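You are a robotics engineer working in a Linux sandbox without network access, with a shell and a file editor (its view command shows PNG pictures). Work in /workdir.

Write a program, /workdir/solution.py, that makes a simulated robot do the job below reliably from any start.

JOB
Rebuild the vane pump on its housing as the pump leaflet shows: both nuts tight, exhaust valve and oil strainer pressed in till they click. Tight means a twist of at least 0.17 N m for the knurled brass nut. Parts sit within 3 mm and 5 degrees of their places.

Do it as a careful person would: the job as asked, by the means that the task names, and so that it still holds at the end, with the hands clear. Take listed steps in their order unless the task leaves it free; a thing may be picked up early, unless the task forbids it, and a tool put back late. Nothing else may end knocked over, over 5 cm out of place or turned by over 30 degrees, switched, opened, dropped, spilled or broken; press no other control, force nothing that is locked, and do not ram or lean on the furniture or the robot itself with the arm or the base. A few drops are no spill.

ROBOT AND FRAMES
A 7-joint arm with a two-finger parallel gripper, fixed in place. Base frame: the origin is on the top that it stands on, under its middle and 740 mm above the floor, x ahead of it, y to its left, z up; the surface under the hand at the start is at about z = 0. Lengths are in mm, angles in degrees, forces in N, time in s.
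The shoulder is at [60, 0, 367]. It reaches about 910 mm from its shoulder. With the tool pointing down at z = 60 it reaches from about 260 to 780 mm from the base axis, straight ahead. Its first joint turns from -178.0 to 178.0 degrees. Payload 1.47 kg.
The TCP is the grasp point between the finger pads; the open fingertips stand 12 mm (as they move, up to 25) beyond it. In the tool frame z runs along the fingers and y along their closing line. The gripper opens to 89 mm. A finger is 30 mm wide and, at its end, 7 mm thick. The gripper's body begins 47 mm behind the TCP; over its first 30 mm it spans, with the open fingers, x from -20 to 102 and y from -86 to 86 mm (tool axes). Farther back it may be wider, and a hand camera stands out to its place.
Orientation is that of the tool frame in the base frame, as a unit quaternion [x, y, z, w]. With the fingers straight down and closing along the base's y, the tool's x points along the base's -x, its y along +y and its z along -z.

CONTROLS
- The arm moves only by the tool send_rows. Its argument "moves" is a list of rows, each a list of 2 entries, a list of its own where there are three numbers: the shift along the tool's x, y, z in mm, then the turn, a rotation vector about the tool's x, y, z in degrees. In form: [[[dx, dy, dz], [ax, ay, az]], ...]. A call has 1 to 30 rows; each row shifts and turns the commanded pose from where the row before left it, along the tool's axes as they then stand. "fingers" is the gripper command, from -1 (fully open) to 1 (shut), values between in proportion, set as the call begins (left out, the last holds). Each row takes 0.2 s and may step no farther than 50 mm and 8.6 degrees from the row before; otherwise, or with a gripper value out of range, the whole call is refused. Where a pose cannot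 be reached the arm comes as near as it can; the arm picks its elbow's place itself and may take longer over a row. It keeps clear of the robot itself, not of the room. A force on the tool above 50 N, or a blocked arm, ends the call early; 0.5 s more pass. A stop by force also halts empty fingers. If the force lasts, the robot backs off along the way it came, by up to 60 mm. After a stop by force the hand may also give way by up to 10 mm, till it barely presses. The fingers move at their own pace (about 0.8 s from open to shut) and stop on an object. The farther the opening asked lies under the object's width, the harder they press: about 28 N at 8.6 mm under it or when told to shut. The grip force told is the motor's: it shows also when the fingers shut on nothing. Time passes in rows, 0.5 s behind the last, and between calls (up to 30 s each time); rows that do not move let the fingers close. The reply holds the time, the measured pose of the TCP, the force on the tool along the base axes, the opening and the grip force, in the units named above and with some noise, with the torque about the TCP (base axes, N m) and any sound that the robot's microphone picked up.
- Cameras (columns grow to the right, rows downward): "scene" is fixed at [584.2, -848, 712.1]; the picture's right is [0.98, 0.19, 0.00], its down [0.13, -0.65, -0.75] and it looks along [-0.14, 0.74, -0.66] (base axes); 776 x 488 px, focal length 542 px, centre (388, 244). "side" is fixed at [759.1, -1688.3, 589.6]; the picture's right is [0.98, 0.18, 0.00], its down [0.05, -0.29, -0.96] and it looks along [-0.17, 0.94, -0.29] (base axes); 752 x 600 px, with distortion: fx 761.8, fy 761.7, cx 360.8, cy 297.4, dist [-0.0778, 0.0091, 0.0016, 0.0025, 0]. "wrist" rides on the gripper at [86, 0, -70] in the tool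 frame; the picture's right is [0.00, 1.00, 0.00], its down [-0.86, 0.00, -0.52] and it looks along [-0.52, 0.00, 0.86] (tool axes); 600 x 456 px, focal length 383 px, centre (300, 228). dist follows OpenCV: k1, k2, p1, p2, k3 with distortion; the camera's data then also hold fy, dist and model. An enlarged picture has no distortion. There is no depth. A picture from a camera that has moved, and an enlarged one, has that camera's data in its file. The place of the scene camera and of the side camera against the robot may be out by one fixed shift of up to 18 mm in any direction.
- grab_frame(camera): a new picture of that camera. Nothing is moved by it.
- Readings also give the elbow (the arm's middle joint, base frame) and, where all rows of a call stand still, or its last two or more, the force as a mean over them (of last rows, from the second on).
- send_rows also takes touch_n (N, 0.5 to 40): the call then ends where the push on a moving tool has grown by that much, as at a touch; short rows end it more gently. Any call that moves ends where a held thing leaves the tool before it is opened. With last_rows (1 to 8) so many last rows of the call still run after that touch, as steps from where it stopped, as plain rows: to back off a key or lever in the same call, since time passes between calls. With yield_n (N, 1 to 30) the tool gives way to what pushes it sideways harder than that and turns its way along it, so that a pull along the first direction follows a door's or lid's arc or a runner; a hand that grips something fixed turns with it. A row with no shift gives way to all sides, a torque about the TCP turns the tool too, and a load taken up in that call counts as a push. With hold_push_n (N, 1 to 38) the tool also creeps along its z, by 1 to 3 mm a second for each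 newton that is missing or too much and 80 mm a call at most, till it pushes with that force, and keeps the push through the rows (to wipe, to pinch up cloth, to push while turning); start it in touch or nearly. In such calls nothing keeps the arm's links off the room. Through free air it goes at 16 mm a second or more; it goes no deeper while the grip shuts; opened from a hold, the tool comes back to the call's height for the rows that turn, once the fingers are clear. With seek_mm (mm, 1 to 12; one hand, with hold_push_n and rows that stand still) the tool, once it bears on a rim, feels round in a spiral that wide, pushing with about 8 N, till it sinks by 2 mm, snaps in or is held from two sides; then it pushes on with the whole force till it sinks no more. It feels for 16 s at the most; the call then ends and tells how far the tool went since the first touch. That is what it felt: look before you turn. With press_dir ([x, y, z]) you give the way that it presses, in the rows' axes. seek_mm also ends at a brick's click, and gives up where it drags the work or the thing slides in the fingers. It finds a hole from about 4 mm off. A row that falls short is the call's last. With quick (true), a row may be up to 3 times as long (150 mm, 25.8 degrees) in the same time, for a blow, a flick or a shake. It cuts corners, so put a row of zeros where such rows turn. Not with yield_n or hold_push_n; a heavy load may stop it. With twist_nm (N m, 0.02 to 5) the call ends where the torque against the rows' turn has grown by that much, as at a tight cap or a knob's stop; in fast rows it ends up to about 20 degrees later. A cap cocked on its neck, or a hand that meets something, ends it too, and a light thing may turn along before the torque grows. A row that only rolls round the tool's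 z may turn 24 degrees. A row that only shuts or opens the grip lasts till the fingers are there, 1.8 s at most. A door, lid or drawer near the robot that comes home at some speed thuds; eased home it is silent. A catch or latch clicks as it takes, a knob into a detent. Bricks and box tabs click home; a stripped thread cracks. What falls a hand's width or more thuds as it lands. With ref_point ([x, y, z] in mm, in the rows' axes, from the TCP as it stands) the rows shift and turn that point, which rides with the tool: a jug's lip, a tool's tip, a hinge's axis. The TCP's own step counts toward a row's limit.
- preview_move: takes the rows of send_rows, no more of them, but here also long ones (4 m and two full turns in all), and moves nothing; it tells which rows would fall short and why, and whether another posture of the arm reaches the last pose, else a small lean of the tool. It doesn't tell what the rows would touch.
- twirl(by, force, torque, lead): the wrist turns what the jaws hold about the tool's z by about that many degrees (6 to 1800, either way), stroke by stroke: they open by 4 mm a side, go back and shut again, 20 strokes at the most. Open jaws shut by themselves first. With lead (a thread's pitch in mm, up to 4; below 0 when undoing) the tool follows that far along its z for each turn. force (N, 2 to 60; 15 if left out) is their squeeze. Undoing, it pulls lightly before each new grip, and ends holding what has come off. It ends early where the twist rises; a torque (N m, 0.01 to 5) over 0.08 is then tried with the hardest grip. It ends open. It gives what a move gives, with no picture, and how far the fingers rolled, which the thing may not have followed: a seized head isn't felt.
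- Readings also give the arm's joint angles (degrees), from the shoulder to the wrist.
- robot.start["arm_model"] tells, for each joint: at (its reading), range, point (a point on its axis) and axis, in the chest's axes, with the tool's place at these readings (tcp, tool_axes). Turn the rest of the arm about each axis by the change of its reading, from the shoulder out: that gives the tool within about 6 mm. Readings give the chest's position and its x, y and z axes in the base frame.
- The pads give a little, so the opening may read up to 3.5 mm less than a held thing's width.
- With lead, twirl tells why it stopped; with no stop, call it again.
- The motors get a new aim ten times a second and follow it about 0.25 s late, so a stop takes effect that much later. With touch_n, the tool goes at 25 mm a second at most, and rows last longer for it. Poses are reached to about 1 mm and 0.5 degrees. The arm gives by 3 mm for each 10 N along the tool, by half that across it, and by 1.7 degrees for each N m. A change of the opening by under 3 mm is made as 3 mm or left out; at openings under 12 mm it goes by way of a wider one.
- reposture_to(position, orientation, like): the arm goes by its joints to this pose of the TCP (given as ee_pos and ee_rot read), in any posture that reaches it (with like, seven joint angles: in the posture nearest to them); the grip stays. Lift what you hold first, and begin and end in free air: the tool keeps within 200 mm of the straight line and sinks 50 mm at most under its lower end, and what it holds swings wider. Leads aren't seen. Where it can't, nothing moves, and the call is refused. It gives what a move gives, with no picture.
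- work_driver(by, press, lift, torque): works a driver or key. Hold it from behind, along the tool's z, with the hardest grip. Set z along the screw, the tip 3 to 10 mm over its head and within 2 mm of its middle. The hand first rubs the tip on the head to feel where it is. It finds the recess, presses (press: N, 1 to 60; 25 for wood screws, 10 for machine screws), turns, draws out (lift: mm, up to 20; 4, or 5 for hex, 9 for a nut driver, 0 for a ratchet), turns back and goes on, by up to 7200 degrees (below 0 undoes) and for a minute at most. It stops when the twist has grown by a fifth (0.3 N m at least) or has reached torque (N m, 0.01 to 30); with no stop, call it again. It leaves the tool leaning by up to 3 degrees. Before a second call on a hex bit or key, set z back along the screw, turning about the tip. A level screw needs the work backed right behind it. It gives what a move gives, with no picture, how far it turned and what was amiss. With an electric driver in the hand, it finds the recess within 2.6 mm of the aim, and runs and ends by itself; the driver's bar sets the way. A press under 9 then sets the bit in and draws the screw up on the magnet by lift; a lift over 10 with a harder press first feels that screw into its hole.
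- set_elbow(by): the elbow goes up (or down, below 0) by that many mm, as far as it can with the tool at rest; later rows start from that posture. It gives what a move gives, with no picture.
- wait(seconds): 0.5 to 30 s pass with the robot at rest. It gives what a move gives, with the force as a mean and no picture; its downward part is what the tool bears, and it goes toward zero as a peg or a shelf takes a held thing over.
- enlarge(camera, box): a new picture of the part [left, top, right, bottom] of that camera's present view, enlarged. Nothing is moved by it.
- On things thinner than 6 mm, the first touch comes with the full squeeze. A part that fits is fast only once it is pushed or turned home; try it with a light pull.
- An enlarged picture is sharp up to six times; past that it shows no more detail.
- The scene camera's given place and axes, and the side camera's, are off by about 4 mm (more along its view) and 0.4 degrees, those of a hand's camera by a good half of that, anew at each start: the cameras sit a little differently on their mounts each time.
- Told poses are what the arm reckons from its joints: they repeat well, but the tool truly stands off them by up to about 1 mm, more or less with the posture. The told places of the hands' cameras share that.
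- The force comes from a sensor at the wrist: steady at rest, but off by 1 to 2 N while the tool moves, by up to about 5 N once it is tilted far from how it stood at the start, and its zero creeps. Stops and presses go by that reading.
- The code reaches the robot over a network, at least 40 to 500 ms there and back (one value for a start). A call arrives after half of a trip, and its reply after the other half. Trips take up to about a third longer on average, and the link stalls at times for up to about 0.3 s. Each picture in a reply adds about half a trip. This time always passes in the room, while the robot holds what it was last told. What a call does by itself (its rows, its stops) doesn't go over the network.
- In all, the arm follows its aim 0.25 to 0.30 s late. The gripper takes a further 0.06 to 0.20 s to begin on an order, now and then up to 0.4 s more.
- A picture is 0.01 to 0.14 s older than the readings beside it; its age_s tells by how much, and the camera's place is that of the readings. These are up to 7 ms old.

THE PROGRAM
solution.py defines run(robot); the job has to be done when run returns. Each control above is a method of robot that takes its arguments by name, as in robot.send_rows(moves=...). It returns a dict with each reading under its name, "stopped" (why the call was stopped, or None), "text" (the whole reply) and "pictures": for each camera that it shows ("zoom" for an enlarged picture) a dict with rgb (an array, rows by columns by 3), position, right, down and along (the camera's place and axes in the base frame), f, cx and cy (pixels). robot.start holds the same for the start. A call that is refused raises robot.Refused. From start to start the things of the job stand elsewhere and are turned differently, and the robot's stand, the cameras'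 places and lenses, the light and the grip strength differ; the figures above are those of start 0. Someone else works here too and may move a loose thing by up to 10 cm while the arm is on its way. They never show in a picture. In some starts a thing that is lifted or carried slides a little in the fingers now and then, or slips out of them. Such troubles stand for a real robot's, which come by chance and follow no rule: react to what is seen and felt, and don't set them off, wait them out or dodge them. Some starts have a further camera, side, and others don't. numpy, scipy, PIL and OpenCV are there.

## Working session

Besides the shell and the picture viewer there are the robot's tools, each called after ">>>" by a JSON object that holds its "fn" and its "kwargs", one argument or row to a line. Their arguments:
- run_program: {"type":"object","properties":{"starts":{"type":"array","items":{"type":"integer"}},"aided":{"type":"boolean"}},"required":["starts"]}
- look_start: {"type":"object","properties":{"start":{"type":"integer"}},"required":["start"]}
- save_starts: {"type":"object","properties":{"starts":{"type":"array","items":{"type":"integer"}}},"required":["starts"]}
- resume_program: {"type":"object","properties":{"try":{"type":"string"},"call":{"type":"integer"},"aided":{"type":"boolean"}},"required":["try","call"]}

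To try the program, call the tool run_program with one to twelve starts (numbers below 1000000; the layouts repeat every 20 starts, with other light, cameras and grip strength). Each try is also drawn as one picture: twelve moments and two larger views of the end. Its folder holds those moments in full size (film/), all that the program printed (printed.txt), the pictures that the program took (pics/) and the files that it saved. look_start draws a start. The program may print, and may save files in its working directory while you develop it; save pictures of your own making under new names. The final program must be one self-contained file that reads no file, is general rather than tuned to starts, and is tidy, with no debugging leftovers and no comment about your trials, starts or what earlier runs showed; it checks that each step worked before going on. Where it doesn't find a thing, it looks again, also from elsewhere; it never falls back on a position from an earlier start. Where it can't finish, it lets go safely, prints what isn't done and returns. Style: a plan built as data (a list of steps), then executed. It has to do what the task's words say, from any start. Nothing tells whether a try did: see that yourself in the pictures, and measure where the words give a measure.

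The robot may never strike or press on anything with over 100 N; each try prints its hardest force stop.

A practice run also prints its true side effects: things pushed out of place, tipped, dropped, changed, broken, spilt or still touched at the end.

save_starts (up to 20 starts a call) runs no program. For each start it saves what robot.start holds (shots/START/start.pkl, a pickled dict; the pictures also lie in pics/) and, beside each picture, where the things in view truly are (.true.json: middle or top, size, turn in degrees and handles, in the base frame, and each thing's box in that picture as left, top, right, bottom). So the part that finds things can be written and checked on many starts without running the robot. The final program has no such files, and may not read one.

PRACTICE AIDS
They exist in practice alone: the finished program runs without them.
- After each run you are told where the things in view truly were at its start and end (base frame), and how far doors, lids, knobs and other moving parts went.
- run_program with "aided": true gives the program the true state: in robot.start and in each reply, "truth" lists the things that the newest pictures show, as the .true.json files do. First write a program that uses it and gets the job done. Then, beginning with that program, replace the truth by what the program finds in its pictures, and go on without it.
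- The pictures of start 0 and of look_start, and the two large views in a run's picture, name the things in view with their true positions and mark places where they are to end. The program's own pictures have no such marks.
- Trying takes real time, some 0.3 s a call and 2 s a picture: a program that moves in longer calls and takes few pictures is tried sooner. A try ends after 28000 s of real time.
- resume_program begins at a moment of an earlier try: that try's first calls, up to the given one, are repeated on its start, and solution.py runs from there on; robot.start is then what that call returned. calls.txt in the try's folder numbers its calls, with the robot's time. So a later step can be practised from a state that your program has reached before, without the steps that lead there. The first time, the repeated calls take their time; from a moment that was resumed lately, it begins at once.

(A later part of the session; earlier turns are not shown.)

```bash
cd /workdir && ls && wc -l src/*.py solution.py && diff -rq src /tmp/src_035; cmp solution.py /tmp/solution_035.py
```

```text
dev
pics
runs
shots
solution.py
src
start0
v
    87 src/a_geom.py
   204 src/b_shapes.py
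   197 src/c_parts.py
   195 src/d_hand.py
   281 src/e_vision.py
   253 src/f_arm.py
   483 src/g_world.py
   230 src/h_grasp.py
   576 src/i_work.py
    43 src/z_run.py
  2479 solution.py
  5028 total
Files src/c_parts.py and /tmp/src_035/c_parts.py differ
Files src/i_work.py and /tmp/src_035/i_work.py differ
```

```bash
cd /workdir && cat src/i_work.py
```

```text
# ---------------------------------------------------------------- handling the parts

class Handler:
    """Picks parts up, carries them and sets them down.

    spot is where the part in work was last known to be; misses are the tool poses at which picks
    have failed, and taken_at that of the last pick; away leads back to free air while the hand is down at a part.
    """

    def __init__(self, finder):
        self.finder, self.eyes, self.arm, self.bench = finder, finder.eyes, finder.arm, finder.bench
        self.kind = self.grasp = self.spot = self.away = self.taken_at = None
        self.misses = []

    @property
    def frame(self):
        """The pose of the held part."""
        return self.arm.tool @ self.grasp.hold

    def rise(self, height, speed=80.0):
        self.arm.move(shifted(self.arm.aim, EZ * height), speed)

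    def has_failed(self, tool):
        return sum(np.linalg.norm((tool - miss)[:3, 3]) < 15 and abs(tool[:3, 1] @ miss[:3, 1]) > 0.94 for miss in self.misses) > 1

    def approach(self, part, grasps):
        """Brings the open hand over a part for the first of these grasps that the arm can get to."""
        obstacles, barred = self.bench.obstacles(), []
        for grasp in grasps:
            tool = grasp.tool_for(part.frame)
            if len(barred) > 12:
                break
            if self.has_failed(tool) or any(np.linalg.norm(change_between(tool, other)) < 10 for other in barred):
                continue
            if abs(self.arm.opening - grasp.opening) > 3:
                self.arm.open_to(grasp.opening)
            try:
                self.arm.travel(shifted(tool, grasp.away), obstacles, onward=[tool])
            except NoWay:
                barred.append(tool)
                continue
            note('grasp', part.kind.name, grasp.grip.width, carry(grasp.hold, grasp.grip.point), 'pick', np.linalg.norm(split(tool)[0]), split(tool)[1], 'place', np.linalg.norm(split(grasp.tool_for(grasp.goal))[0]), split(grasp.tool_for(grasp.goal))[1])
            return grasp
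        raise NoWay(f"the hand cannot get at the {part.kind.name}")

    def confirm(self, part):
        """Takes a last look at a part from just above it and gives it as it lies now."""
        kind = part.kind
        view = self.eyes.screened(self.eyes.snap(part.middle, kind.shape.radius + 15))
        self.bench.forget(part)
        if part.sure and view.shows(part.skin).mean() < 0.6:
            return part
        seen = best_of(settle(view, kind, frame) for frame in [part.frame] + best_matches(view, kind.shape, [part.frame], 6))
        note('hover', seen.middle, seen.middle - part.middle, seen.quality)
        if seen.quality < 0.9:
            rivals = [other for other in self.finder.spot_all(view, lookalikes(kind))
                      if not part.sure or abs(other.middle[2] - part.middle[2]) < 1]
            rival = best_of([seen] + rivals)
            if rival.quality > max(BELIEVABLE, seen.quality + 0.05) and not seen.lies_like(rival):
                note('rival', rival.kind.name, rival.middle, rival.kind.rest_of(rival.frame), rival.quality)
                self.bench.add(rival)
                raise Trouble(f"the {kind.name} lies otherwise than it seemed")
        if seen.quality < BELIEVABLE - 0.1 * part.sure:
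            raise Trouble(f"the {kind.name} is not where it was seen")
        if not part.lies_like(seen, 7):
            self.bench.add(seen)
            raise Trouble(f"the {kind.name} has moved")
        return seen

    def reach_down(self, part, grasps):
        """Lowers the fingers beside a part; gives the part as it lies and the grasp that was chosen."""
        arm = self.arm
        self.spot = part.middle
        grasp = self.approach(part, grasps)
        part = self.confirm(part)
        tool = grasp.tool_for(part.frame)
        tips = carry(tool, hand_at(grasp.opening).corners)[:, 2].min()
        overlap = part.skin[:, 2].max() - tips
        self.away = np.array(grasp.away)
        arm.move(shifted(tool, self.away / self.away[2] * (overlap + 5)), 60)
        if not arm.follow(arm.straight(arm.corrected(tool), 12) + [arm.corrected(tool)] * 2, touch_n=4):
            if arm.tool[2, 3] - tool[2, 3] > (1.2 if grasp.opening else 3.0):
                self.misses.append(tool)
                raise Trouble(f"the fingers met something beside the {part.kind.name}")
        if overlap < 4.5:
            arm.alight()
        return part, grasp

    def pick(self, part, grasps):
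        arm = self.arm
        part, grasp = self.reach_down(part, grasps)
        point = carry(inverse(arm.tool) @ part.frame, grasp.grip.point) * (1, 0, 1)
        hold = shifted(grasp.hold, point - carry(grasp.hold, grasp.grip.point))
        self.kind, self.grasp = part.kind, Grasp(grasp.grip, hold, grasp.goal)
        arm.open_to(grasp.grip.width - 10)
        note('gripped', arm.opening, arm.reading['grasp_force'], arm.force, 'err', (arm.tool - grasp.tool_for(part.frame))[:3, 3])
        if not self.holding():
            self.misses.append(arm.tool)
            arm.open_to(grasp.opening)
            raise Trouble(f"the fingers did not close on the {part.kind.name} as they should")
        if part.kind.flat and part.floor > self.bench.floor_at(part.middle) + 4:
            self.bench.posts.append(part.middle + 0.8 * (part.skin - part.middle) - EZ * np.ptp(part.skin[:, 2]))
        self.away, self.taken_at = None, arm.tool
        self.lift()

    def lift(self):
        """Lifts the part that was just gripped: straight up, or also outward where the robot's mounting plate overhangs it."""
        arm, obstacles, load = self.arm, self.bench.obstacles(), (self.kind.shape, self.grasp.hold)
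        free = shifted(arm.aim, EZ * 12)
        ends = [shifted(arm.aim, at_height(polar(out, arm.kinematics.azimuth(free)), HOVER)) for out in (0, 20, 40)]
        way = max((arm.straight(end, 80, free) for end in ends),
                  key=lambda frames: min(5, *(arm.room(frame, obstacles, load) // 1 for frame in frames)))
        arm.glide(arm.straight(free, 25) + way)
        self.check_grip()

    def back_out(self):
        away, self.away = self.away, None
        if away is not None:
            self.arm.move(shifted(self.arm.aim, away), 60)

    def shove(self, part, shoves):
        """Slides a part along the floor and looks where it has got to."""
        arm = self.arm
        seen, grasp = self.reach_down(part, shoves)
        stroke, start = (grasp.goal - part.frame)[:3, 3], arm.tool
        arm.follow([shifted(arm.aim, -EZ * grasp.grip.depth)] * 2)
        arm.feel(shifted(arm.aim, stroke), 16, 9)
        note('shoved', stroke, (arm.tool - start)[:3, 3], arm.force)
        self.spot = seen.middle + (arm.tool - start)[:3, 3]
        arm.follow([shifted(arm.aim, 3 * EZ - unit(stroke))] * 2)
        self.back_out()
        self.finder.fallen.add(part.kind)
        self.finder.look_again(part.kind, self.spot)

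    def holding(self):
        return self.grasp is not None and -1.6 < self.grasp.grip.width - self.arm.opening < self.grasp.grip.give

    def check_grip(self):
        self.spot = self.frame[:3, 3]
        if not self.holding():
            raise Trouble(f"the {self.kind.name} has left the fingers")

    def carry_over(self, rise):
        tool = self.grasp.tool_for(self.grasp.goal)
        try:
            self.arm.travel(shifted(tool, EZ * rise), self.bench.obstacles(), (self.kind.shape, self.grasp.hold), [tool])
        finally:
            self.check_grip()

    def fit_hold(self, view, slack, reaches, sink=0.0, tilt=0.0):
        """The held part's pose in the tool frame and its quality, starting from its having sunk and tilted so far.

        slack is for shifts across the pads, along the closing line and up, and turns about the tool's axes.
        """
        shape, point, axes = self.kind.shape, self.grasp.grip.point, view.tool[:3, :3]
        ways = np.column_stack([np.cross(axes[:, 1], EZ), axes[:, 1], EZ])
        frame = nudged(view.tool @ self.grasp.hold @ pose(point), np.append(-EZ * sink, axes[:, 1] * tilt)) @ pose(-point)
        for reach in reaches:
            lever = frame[:3, :3] @ -point
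            basis = np.block([[ways, np.radians(np.cross(axes.T, lever)).T], [np.zeros((3, 3)), axes]])
            frame = fit([view], shape, frame, basis * slack, reach)
        return agreement(view, shape, frame), inverse(view.tool) @ frame

    def measure_hold(self, view=None):
        """Fits the held part in a picture, allowing for its having slid or tilted where enough of it shows beside the pads.

        Tells whether all is well, as against a large part that has swung right round in the grip.
        """
        kind, grasp = self.kind, self.grasp
        view = view or self.eyes.snap(carry(self.frame, kind.shape.middle), kind.shape.radius + 15)
        quality, hold = self.fit_hold(view, (0.5, 0.15, 0.3, 0.05, 0.1, 0.5), [1])
        note('held', carry(hold, grasp.grip.point) - carry(grasp.hold, grasp.grip.point), turn_vector(hold @ inverse(grasp.hold)), quality)
        slid = [((0.5, 0.15, 2, 0.05, 5, 1), [2], sink) for sink in (0, 3, 6, 9, -3) if kind.flat or kind.round]
        rolled = [((2, 0.15, 2, 0.1, 5, 3), [3, 1.5], *start) for start in product((0, 4), range(-14, 15, 7)) if kind.flat]
        for tries, enough, least in ((slid, 0.85, 0.6), (rolled, 0.6, 0.7)):
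            if tries and quality < enough:
                other = max((self.fit_hold(view, *arguments) for arguments in tries), key=lambda match: match[0])
                note('  slid?', carry(other[1], grasp.grip.point) - carry(grasp.hold, grasp.grip.point), turn_vector(other[1] @ inverse(grasp.hold)), other[0])
                if other[0] > max(quality + 0.12, least):
                    quality, hold = other
        if quality > 0.45 and grasp.grip.width - self.arm.opening < 3.6:
            grasp.hold = hold
        view.screens.append((kind.shape, view.tool @ grasp.hold))
        return quality > 0.25 or not kind.flat

    def lower(self, start, way, touch):
        """Goes down from a tool pose by that far, or till it meets something; the lighter the touch, the slower at first and at last."""
        frames, gone = [], 0.0
        while gone < way:
            gone += 3.0 if 15 < gone < way - 9 else min(1.0, touch / 2)
            frames.append(shifted(start, -EZ * min(gone, way)))
        self.arm.follow(frames + frames[-1:], touch_n=touch)

    def descend(self, tool, height, touch):
        """Goes down to a tool pose, feeling its way from a little above that height over it."""
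        above = shifted(tool, EZ * (height + 9))
        self.arm.move(above, 60)
        self.lower(self.arm.corrected(above), height + 9, touch)
        note('  lower', (self.arm.tool - tool)[:3, 3], self.arm.force, bool(self.arm.reading['stopped']))

    def release(self):
        self.arm.ease()
        if self.grasp:
            self.spot = self.frame[:3, 3]
            self.arm.open_to(self.grasp.opening)
            self.grasp = None

    def free_spots(self, part):
        """Places on the bare bench, in easy reach and with room for the hand, nearest first."""
        bench = self.bench
        bare = ndimage.binary_closing(bench.bare_cells(self.eyes.overview()))
        cells = np.rint((bench.obstacles(but=part).points[:, :2] - bench.cells[0, 0, :2]) / bench.CELL).astype(int)
        bare[tuple(cells.clip(0, len(bare) - 1).T[::-1])] = False
        room = ndimage.distance_transform_edt(bare) * bench.CELL - part.kind.shape.radius
        reach = bench.distances(self.arm.kinematics.shoulder)
        cost = bench.distances(part.middle) / 4 + abs(reach - 470).clip(60) - 4 * room.clip(0, 60)
        cost[room < 15] = np.inf
        while np.isfinite(cost.min()):
            place = bench.cells.reshape(-1, 3)[cost.argmin()]
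            cost[bench.distances(place) < 110] = np.inf
            yield place

    def restage(self, planner):
        """Brings a part to where it is easier to take, turned further upright if that can be done."""
        part = planner.part
        grasps = planner.staging_grasps(list(islice(self.free_spots(part), 6)))
        note('restage', part.rest, [part.kind.rest_of(g.goal)[0] for g in grasps[:1]])
        try:
            self.pick(part, grasps)
        except NoWay:
            try:
                return self.shove(part, planner.shoves())
            finally:
                self.bench.forget(part)
        return self.set_down()

    def set_down(self):
        kind = self.kind
        self.carry_over(HOVER)
        height, touch = (5, 1.5) if self.measure_hold() else (HOVER - 10, 9)
        self.descend(shifted(self.grasp.tool_for(self.grasp.goal), -EZ * 2.2), height, touch)
        self.release()
        self.rise(HOVER)
        self.finder.look_again(kind, self.spot)

    def put_away(self):
        """Sets the held part down on the bench, the way up that it was to be let go; failing that, puts it back."""
        kind, goal = self.kind, self.grasp.goal
        for place, yaw in product(islice(self.free_spots(Part(kind, self.frame)), 3), (0, 60, -60, 120, -120)):
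            self.grasp.goal = kind.grounded(turn(EZ * yaw) @ goal[:3, :3], place, 0.0)
            try:
                return self.set_down()
            except NoWay:
                if not self.grasp:
                    return None
        if np.linalg.norm((self.arm.tool - self.taken_at)[:2, 3]) > 50:
            raise NoWay(f"there is no place to set the {kind.name} down")
        self.misses += [self.taken_at] * 2
        self.descend(shifted(self.taken_at, -EZ * 2), 5, 1.5)
        return self.withdraw()

    def get_clear(self):
        """Draws the hand up out of the work and sets down what it still holds."""
        arm = self.arm
        arm.ease()
        if not self.holding():
            self.release()
        self.back_out()
        lowest = carry(arm.tool, hand_at(arm.opening).corners)[:, 2].min()
        if self.grasp:
            lowest = min(lowest, carry(self.frame, self.kind.shape.skin)[:, 2].min())
        clear = STUD_TOP + 25 if np.linalg.norm((arm.tool - self.bench.pump)[:2, 3]) < 90 else HOVER + 10
        if lowest < clear - 3:
            self.rise(clear - lowest, 30 if self.grasp else 60)
        if self.grasp:
            self.put_away()

    def withdraw(self):
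        self.release()
        self.get_clear()

    def stand_back(self):
        """Lets go of anything still held, on whatever is under it, and lifts the hand well clear."""
        if self.holding():
            self.lower(self.arm.aim, self.arm.aim[2, 3], 2)
        self.withdraw()
        self.rise(max(0.0, 200 - self.arm.aim[2, 3]))


# ---------------------------------------------------------------- fitting the parts

FIRMEST = 44.0


@dataclass
class Step:
    """A part and its seat in the pump's frame.

    mouth is how far above its seat the part first meets the pump; proud, how far above its
    seat it stops by itself; drop, how far above that it is let go, for the fingers' sake.
    finish is what is done to it from there. straddle is the opening at which the fingertips
    can press on it. host is the fitted part that takes it, where that is not the housing.
    Where it sticks, it is worked in with the force push, and turned by twist at each step.
    """
    kind: Kind
    seat: tuple
    mouth: float
    proud: float = 0.0
    drop: float = 0.0
    straddle: float = 0.0
    finish: Callable = None
    host: Kind = None
    push: float = 7.0
    twist: float = 0.0

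    @property
    def carried(self):
        """How far above its seat the part is carried."""
        return self.proud + self.drop

    @property
    def lowest(self):
        """How far above its seat the way down ends; a part that is not dropped is taken a little farther, to feel it land."""
        return self.carried - (0.0 if self.drop else 1.2)

    @property
    def touch(self):
        """The force that ends the way down."""
        return min(3.5, self.push / 2)


class Fitter:
    """Carries out the steps. pump is the pump's pose as last seen from close by."""
    TRIES = 12

    def __init__(self, robot, kinds):
        self.robot, self.arm = robot, Arm(robot)
        self.bench = Bench(self.arm.kinematics.shoulder)
        self.eyes = Eyes(robot, self.arm, self.bench)
        self.finder = Finder(self.eyes, kinds)
        self.hand = Handler(self.finder)
        self.pump = None

    def seat_of(self, step):
        """A step's seat in the pump's frame, following its host's play; a round part's x axis points outward."""
        for part in self.bench.fitted:
            if part.kind is step.host:
                host = inverse(self.bench.pump) @ part.frame
                return pose(host[:3, 3] * (1, 1, 0), yaw=wrap(bearing(host[:3, 0]), 180)) @ pose(step.seat)
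        return pose(step.seat, yaw=bearing(step.seat) * step.kind.round)

    def measure_pump(self, view):
        assembly = self.bench.assembly()
        frame = fit([view], assembly, self.bench.pump, (0.7, 0.7, 0.3, 0, 0, 0.2), 1.8)
        note('pump', (frame - self.bench.pump)[:3, 3], turn_vector(frame @ inverse(self.bench.pump))[2], agreement(view, assembly, frame))
        self.pump = frame if agreement(view, assembly, frame) > 0.45 else self.bench.pump

    def planner_for(self, part, step):
        seat = self.bench.pump @ self.seat_of(step)
        around = self.bench.floor_at(carry(self.bench.pump, at_height([(0, 20), (0, 40)], 0.0))).min()
        return Planner(self.arm.kinematics, self.bench, part, shifted(seat, EZ * step.carried), max(seat[2, 3], around), self.rise_for(step))

    @staticmethod
    def rise_for(step):
        """How far above its goal a part is clear of the studs."""
        return max(HOVER, STUD_TOP + 22 - step.seat[2] - step.carried - step.kind.shape.skin[:, 2].min())

    def fetch(self, step):
        """Takes the step's part in a grasp that can fit it, setting it down in between if need be."""
        for _ in range(5):
            part = self.finder.find(step.kind, self.hand.spot)
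            planner = self.planner_for(part, step)
            try:
                return self.hand.pick(part, planner.fitting_grasps())
            except NoWay:
                self.hand.restage(planner)
        raise Trouble(f"the {step.kind.name} cannot be taken the right way")

    def height(self, step):
        """How far the held part is above its seat."""
        middle = step.kind.shape.middle
        return carry(self.hand.frame, middle)[2] - carry(self.pump @ self.seat_of(step), middle)[2]

    @property
    def goal(self):
        """Where the held part is to be let go, going by the last look at the pump."""
        return self.pump @ inverse(self.bench.pump) @ self.hand.grasp.goal

    def insert(self, step):
        """Brings the held part over the pump and lowers it; where it is stopped short, feels and looks for the way in."""
        arm, hand = self.arm, self.hand
        hand.carry_over(self.rise_for(step))
        self.offer(step)
        worm, seek, look = partial(self.work_in, step), partial(arm.seek, force=4), partial(self.realign, step)
        for remedy in (worm, look, worm, partial(seek, 2.5), look, worm, partial(seek, 4), look, worm, worm, look):
            if not self.is_down(step):
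                remedy()
                note('  remedy', getattr(remedy, 'func', remedy).__name__, self.height(step), arm.force)
            if not self.is_down(step):
                hand.lower(arm.aim, self.height(step) - step.lowest, step.touch)
        note('  down', self.height(step) - step.carried, (hand.frame - self.goal)[:3, 3], arm.force)
        if not self.is_down(step):
            raise Trouble(f"the {step.kind.name} does not go in")

    def offer(self, step):
        """Measures the held part and the pump under it in one picture, and lowers the one onto the other."""
        hand = self.hand
        view = self.eyes.snap(carry(hand.frame, step.kind.shape.middle) - EZ * 25, 62)
        if not hand.measure_hold(view):
            raise Trouble(f"the {step.kind.name} has swung round in the fingers")
        self.measure_pump(view)
        tool = shifted(hand.grasp.tool_for(self.goal), EZ * (step.lowest - step.carried))
        hand.descend(tool, step.mouth - step.lowest, step.touch)

    def realign(self, step):
        """Looks at a stuck part; a large one that stands well off its way in is drawn up and offered again."""
        hand, skin = self.hand, step.kind.shape.skin
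        hand.measure_hold()
        astray = np.linalg.norm((carry(hand.frame, skin) - carry(self.goal, skin))[skin[:, 2] < 1, :2], axis=1).max()
        note('  astray', astray)
        if step.kind.flat and astray > 2.5:
            hand.rise(step.mouth + 4 - self.height(step), 20)
            hand.carry_over(self.rise_for(step))
            self.offer(step)

    def work_in(self, step):
        """Works a stuck part down, turning it so that the fingers move away from the studs."""
        askew = wrap(bearing(self.pump[:3, 1]) - bearing(self.arm.aim[:3, 1]), 180)
        pivot = pose(self.hand.frame[:3, 3])
        self.arm.worm(step.push, pivot @ pose(yaw=np.copysign(step.twist, askew)) @ inverse(pivot))

    def is_down(self, step):
        self.hand.check_grip()
        return self.height(step) < step.carried + 1.3

    def fingertips_over(self, point, heading, opening):
        """The upright tool pose with the fingertips at a point of the pump's frame."""
        return tool_pose(carry(self.pump, point) + EZ * tip_length(opening), heading)

    def fingertip_height(self):
        return self.arm.tool[2, 3] - tip_length(self.arm.opening) - self.pump[2, 3]

    def reach_for(self, point, opening, headings):
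        """Brings the empty hand, upright, with its fingertips to a point of the pump's frame."""
        arm, obstacles = self.arm, self.bench.obstacles()
        self.hand.withdraw()
        arm.open_to(opening)
        for heading in headings:
            tool = self.fingertips_over(point, heading, opening)
            with suppress(NoWay):
                if obstacles.hand_room(hand_at(opening), tool) > 1:
                    arm.travel(shifted(tool, EZ * max(10, STUD_TOP + 25 - point[2])), obstacles, onward=[tool])
                    return arm.move(tool, 50)
        raise Trouble("there is no room for the hand at the pump")

    def touch_top(self, step, height):
        """Lowers the fingertips onto a part that stands up to that height above its seat."""
        arm = self.arm
        headings = bearing(self.pump[:3, 0]) + np.array([0, 180, 30, 210, -30, 150])
        headings = sorted(headings, key=lambda heading: abs(wrap(heading - arm.kinematics.azimuth(self.pump))) > 90)
        self.reach_for(carry(self.seat_of(step), step.kind.face + EZ * (height + 4.5)), step.straddle, headings)
        arm.feel(shifted(arm.aim, -EZ * (height + 6)), 7, 3)

    def press_flush(self, step):
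        """Pushes the seal into its recess."""
        self.touch_top(step, step.proud + 1)
        for force in (26, FIRMEST):
            self.arm.bear(force)
            note('press', force, self.fingertip_height(), self.arm.force)
            if self.fingertip_height() < HOUSING.solids[0].high + 1.2:
                return
        raise Trouble("the seal does not go flush")

    def tighten(self, step):
        """Runs a nut down its thread till the twist is well over what counts as tight, then snugs it with the hardest grip."""
        arm = self.arm
        headings = arm.kinematics.azimuth(self.pump) + np.array([40, 0, 80])
        self.reach_for(np.add(step.seat, EZ * (step.proud + 7)), 35, headings)
        for _ in range(8):
            reply = arm.take_in(self.robot.twirl(by=1800, force=15, torque=NUT_TWIST, lead=NUT_LEAD))
            note('twirl', self.fingertip_height(), arm.joints, arm.opening, arm.force)
            if "torque asked for" in (reply["stopped"] or ""):
                for _ in range(2):
                    arm.take_in(self.robot.twirl(by=60, force=60, torque=SNUG_TWIST, lead=NUT_LEAD))
                    note('snug', self.fingertip_height(), arm.joints, arm.opening, arm.force)
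                return
            if self.fingertip_height() < step.seat[2] + 2:
                break
        raise Trouble("the nut does not come tight")

    def start_in(self, step):
        """Pushes a held plug into its port; where it stays up on the rim, feels for the port again."""
        arm = self.arm
        for width in (0, 2.5, 4):
            if width:
                arm.ease()
                arm.seek(width, force=4)
            arm.bear(26, lambda: arm.clicked or self.height(step) < -2)
            note('push', self.height(step), arm.force, arm.opening, arm.clicked)
            if arm.clicked or self.height(step) < step.proud - 1.5:
                return
        raise Trouble(f"the {step.kind.name} does not enter its port")

    def press_in(self, step):
        """Starts a plug in while it is still in the grip, then presses it flat with the shut fingers; it has to click."""
        arm = self.arm
        if self.hand.holding():
            self.start_in(step)
        self.touch_top(step, step.proud)
        arm.bear(FIRMEST, lambda: arm.clicked and arm.force[2] > 24)
        note('press', self.fingertip_height(), arm.force, arm.clicked)
        if not arm.clicked and abs(self.fingertip_height() - step.seat[2] - step.kind.face[2] + 0.5) > 0.7:
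            raise Trouble(f"the {step.kind.name} does not click")

    def sight(self, view, step, height):
        """The step's part, if the view shows it at that height above its seat."""
        kind, seat = step.kind, shifted(self.seat_of(step), EZ * height)
        view.screens[1:] = [(kind.shape, self.pump @ seat)]
        self.measure_pump(view)
        view.screens[1:] = [(self.bench.assembly(), self.pump), (SHAFT, self.pump)]
        frame = fit([view], kind.crown, self.pump @ seat, (1, 1, 0.2, 0, 0, 2), 1.5)
        found = inverse(self.pump) @ frame
        error, quality = change_between(seat, found), agreement(view, kind.crown, frame)
        coloured = kind is STRAINER or colour_share(view, kind.crown, kind.tint, frame) > 0.3
        note('sight', height, error, quality, colour_share(view, kind.crown, kind.tint, frame))
        if quality > 0.5 and coloured and np.linalg.norm(error[:3]) < 2.5:
            return Part(kind, self.bench.pump @ found, quality - 0.1 * np.linalg.norm(error[:3]))
        return None

    def inspect(self, step):
        """The step's part at or above its seat, as seen from where the hand is or else from either side."""
        point, radius = carry(self.pump @ self.seat_of(step), step.kind.shape.middle), max(45, step.kind.shape.radius + 12)
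        across, heights = bearing(self.pump[:3, 1]), {0} if self.arm.clicked else {0, step.proud}
        for side in (None, across, across + 180):
            view = self.eyes.snap(point, radius) if side is None else self.eyes.look(point, radius, 220, [side])
            if part := best_of(filter(None, (self.sight(view, step, height) for height in heights))):
                return part
        stuck = filter(None, (self.sight(view, step, height) for height in np.arange(2, step.mouth + 1, 2)))
        return best_of(part for part in stuck if part.quality > 0.55)

    def rise_of(self, part, step):
        return part.frame[2, 3] - self.bench.pump[2, 3] - step.seat[2]

    def carry_out(self, step):
        """Does a step, trying again after a mishap, till the part is seen at its seat."""
        hand = self.hand
        hand.spot, self.pump = self.bench.pump[:3, 3], self.bench.pump
        brought = finished = False
        for _ in range(self.TRIES):
            try:
                hand.get_clear()
                part = self.inspect(step) if brought else None
                if part and self.rise_of(part, step) < 1.5 and (finished or not step.finish):
                    return self.bench.fitted.append(part)
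                finished = False
                if not part:
                    note('fetch', brought)
                    brought = False
                    self.fetch(step)
                    brought, self.arm.clicked = True, False
                    self.insert(step)
                elif self.rise_of(part, step) > step.proud + 1.5:
                    note('TAMP', self.rise_of(part, step))
                    self.touch_top(step, self.rise_of(part, step))
                    self.arm.bear(12)
                if step.finish:
                    step.finish(self, step)
                hand.release()
                finished = True
            except (Trouble, self.robot.Refused) as trouble:
                print(f"Trying again: {trouble}.")
                note('TROUBLE', trouble)
                self.finder.fallen.add(step.kind)
        raise Trouble(f"the {step.kind.name} could not be fitted")
```

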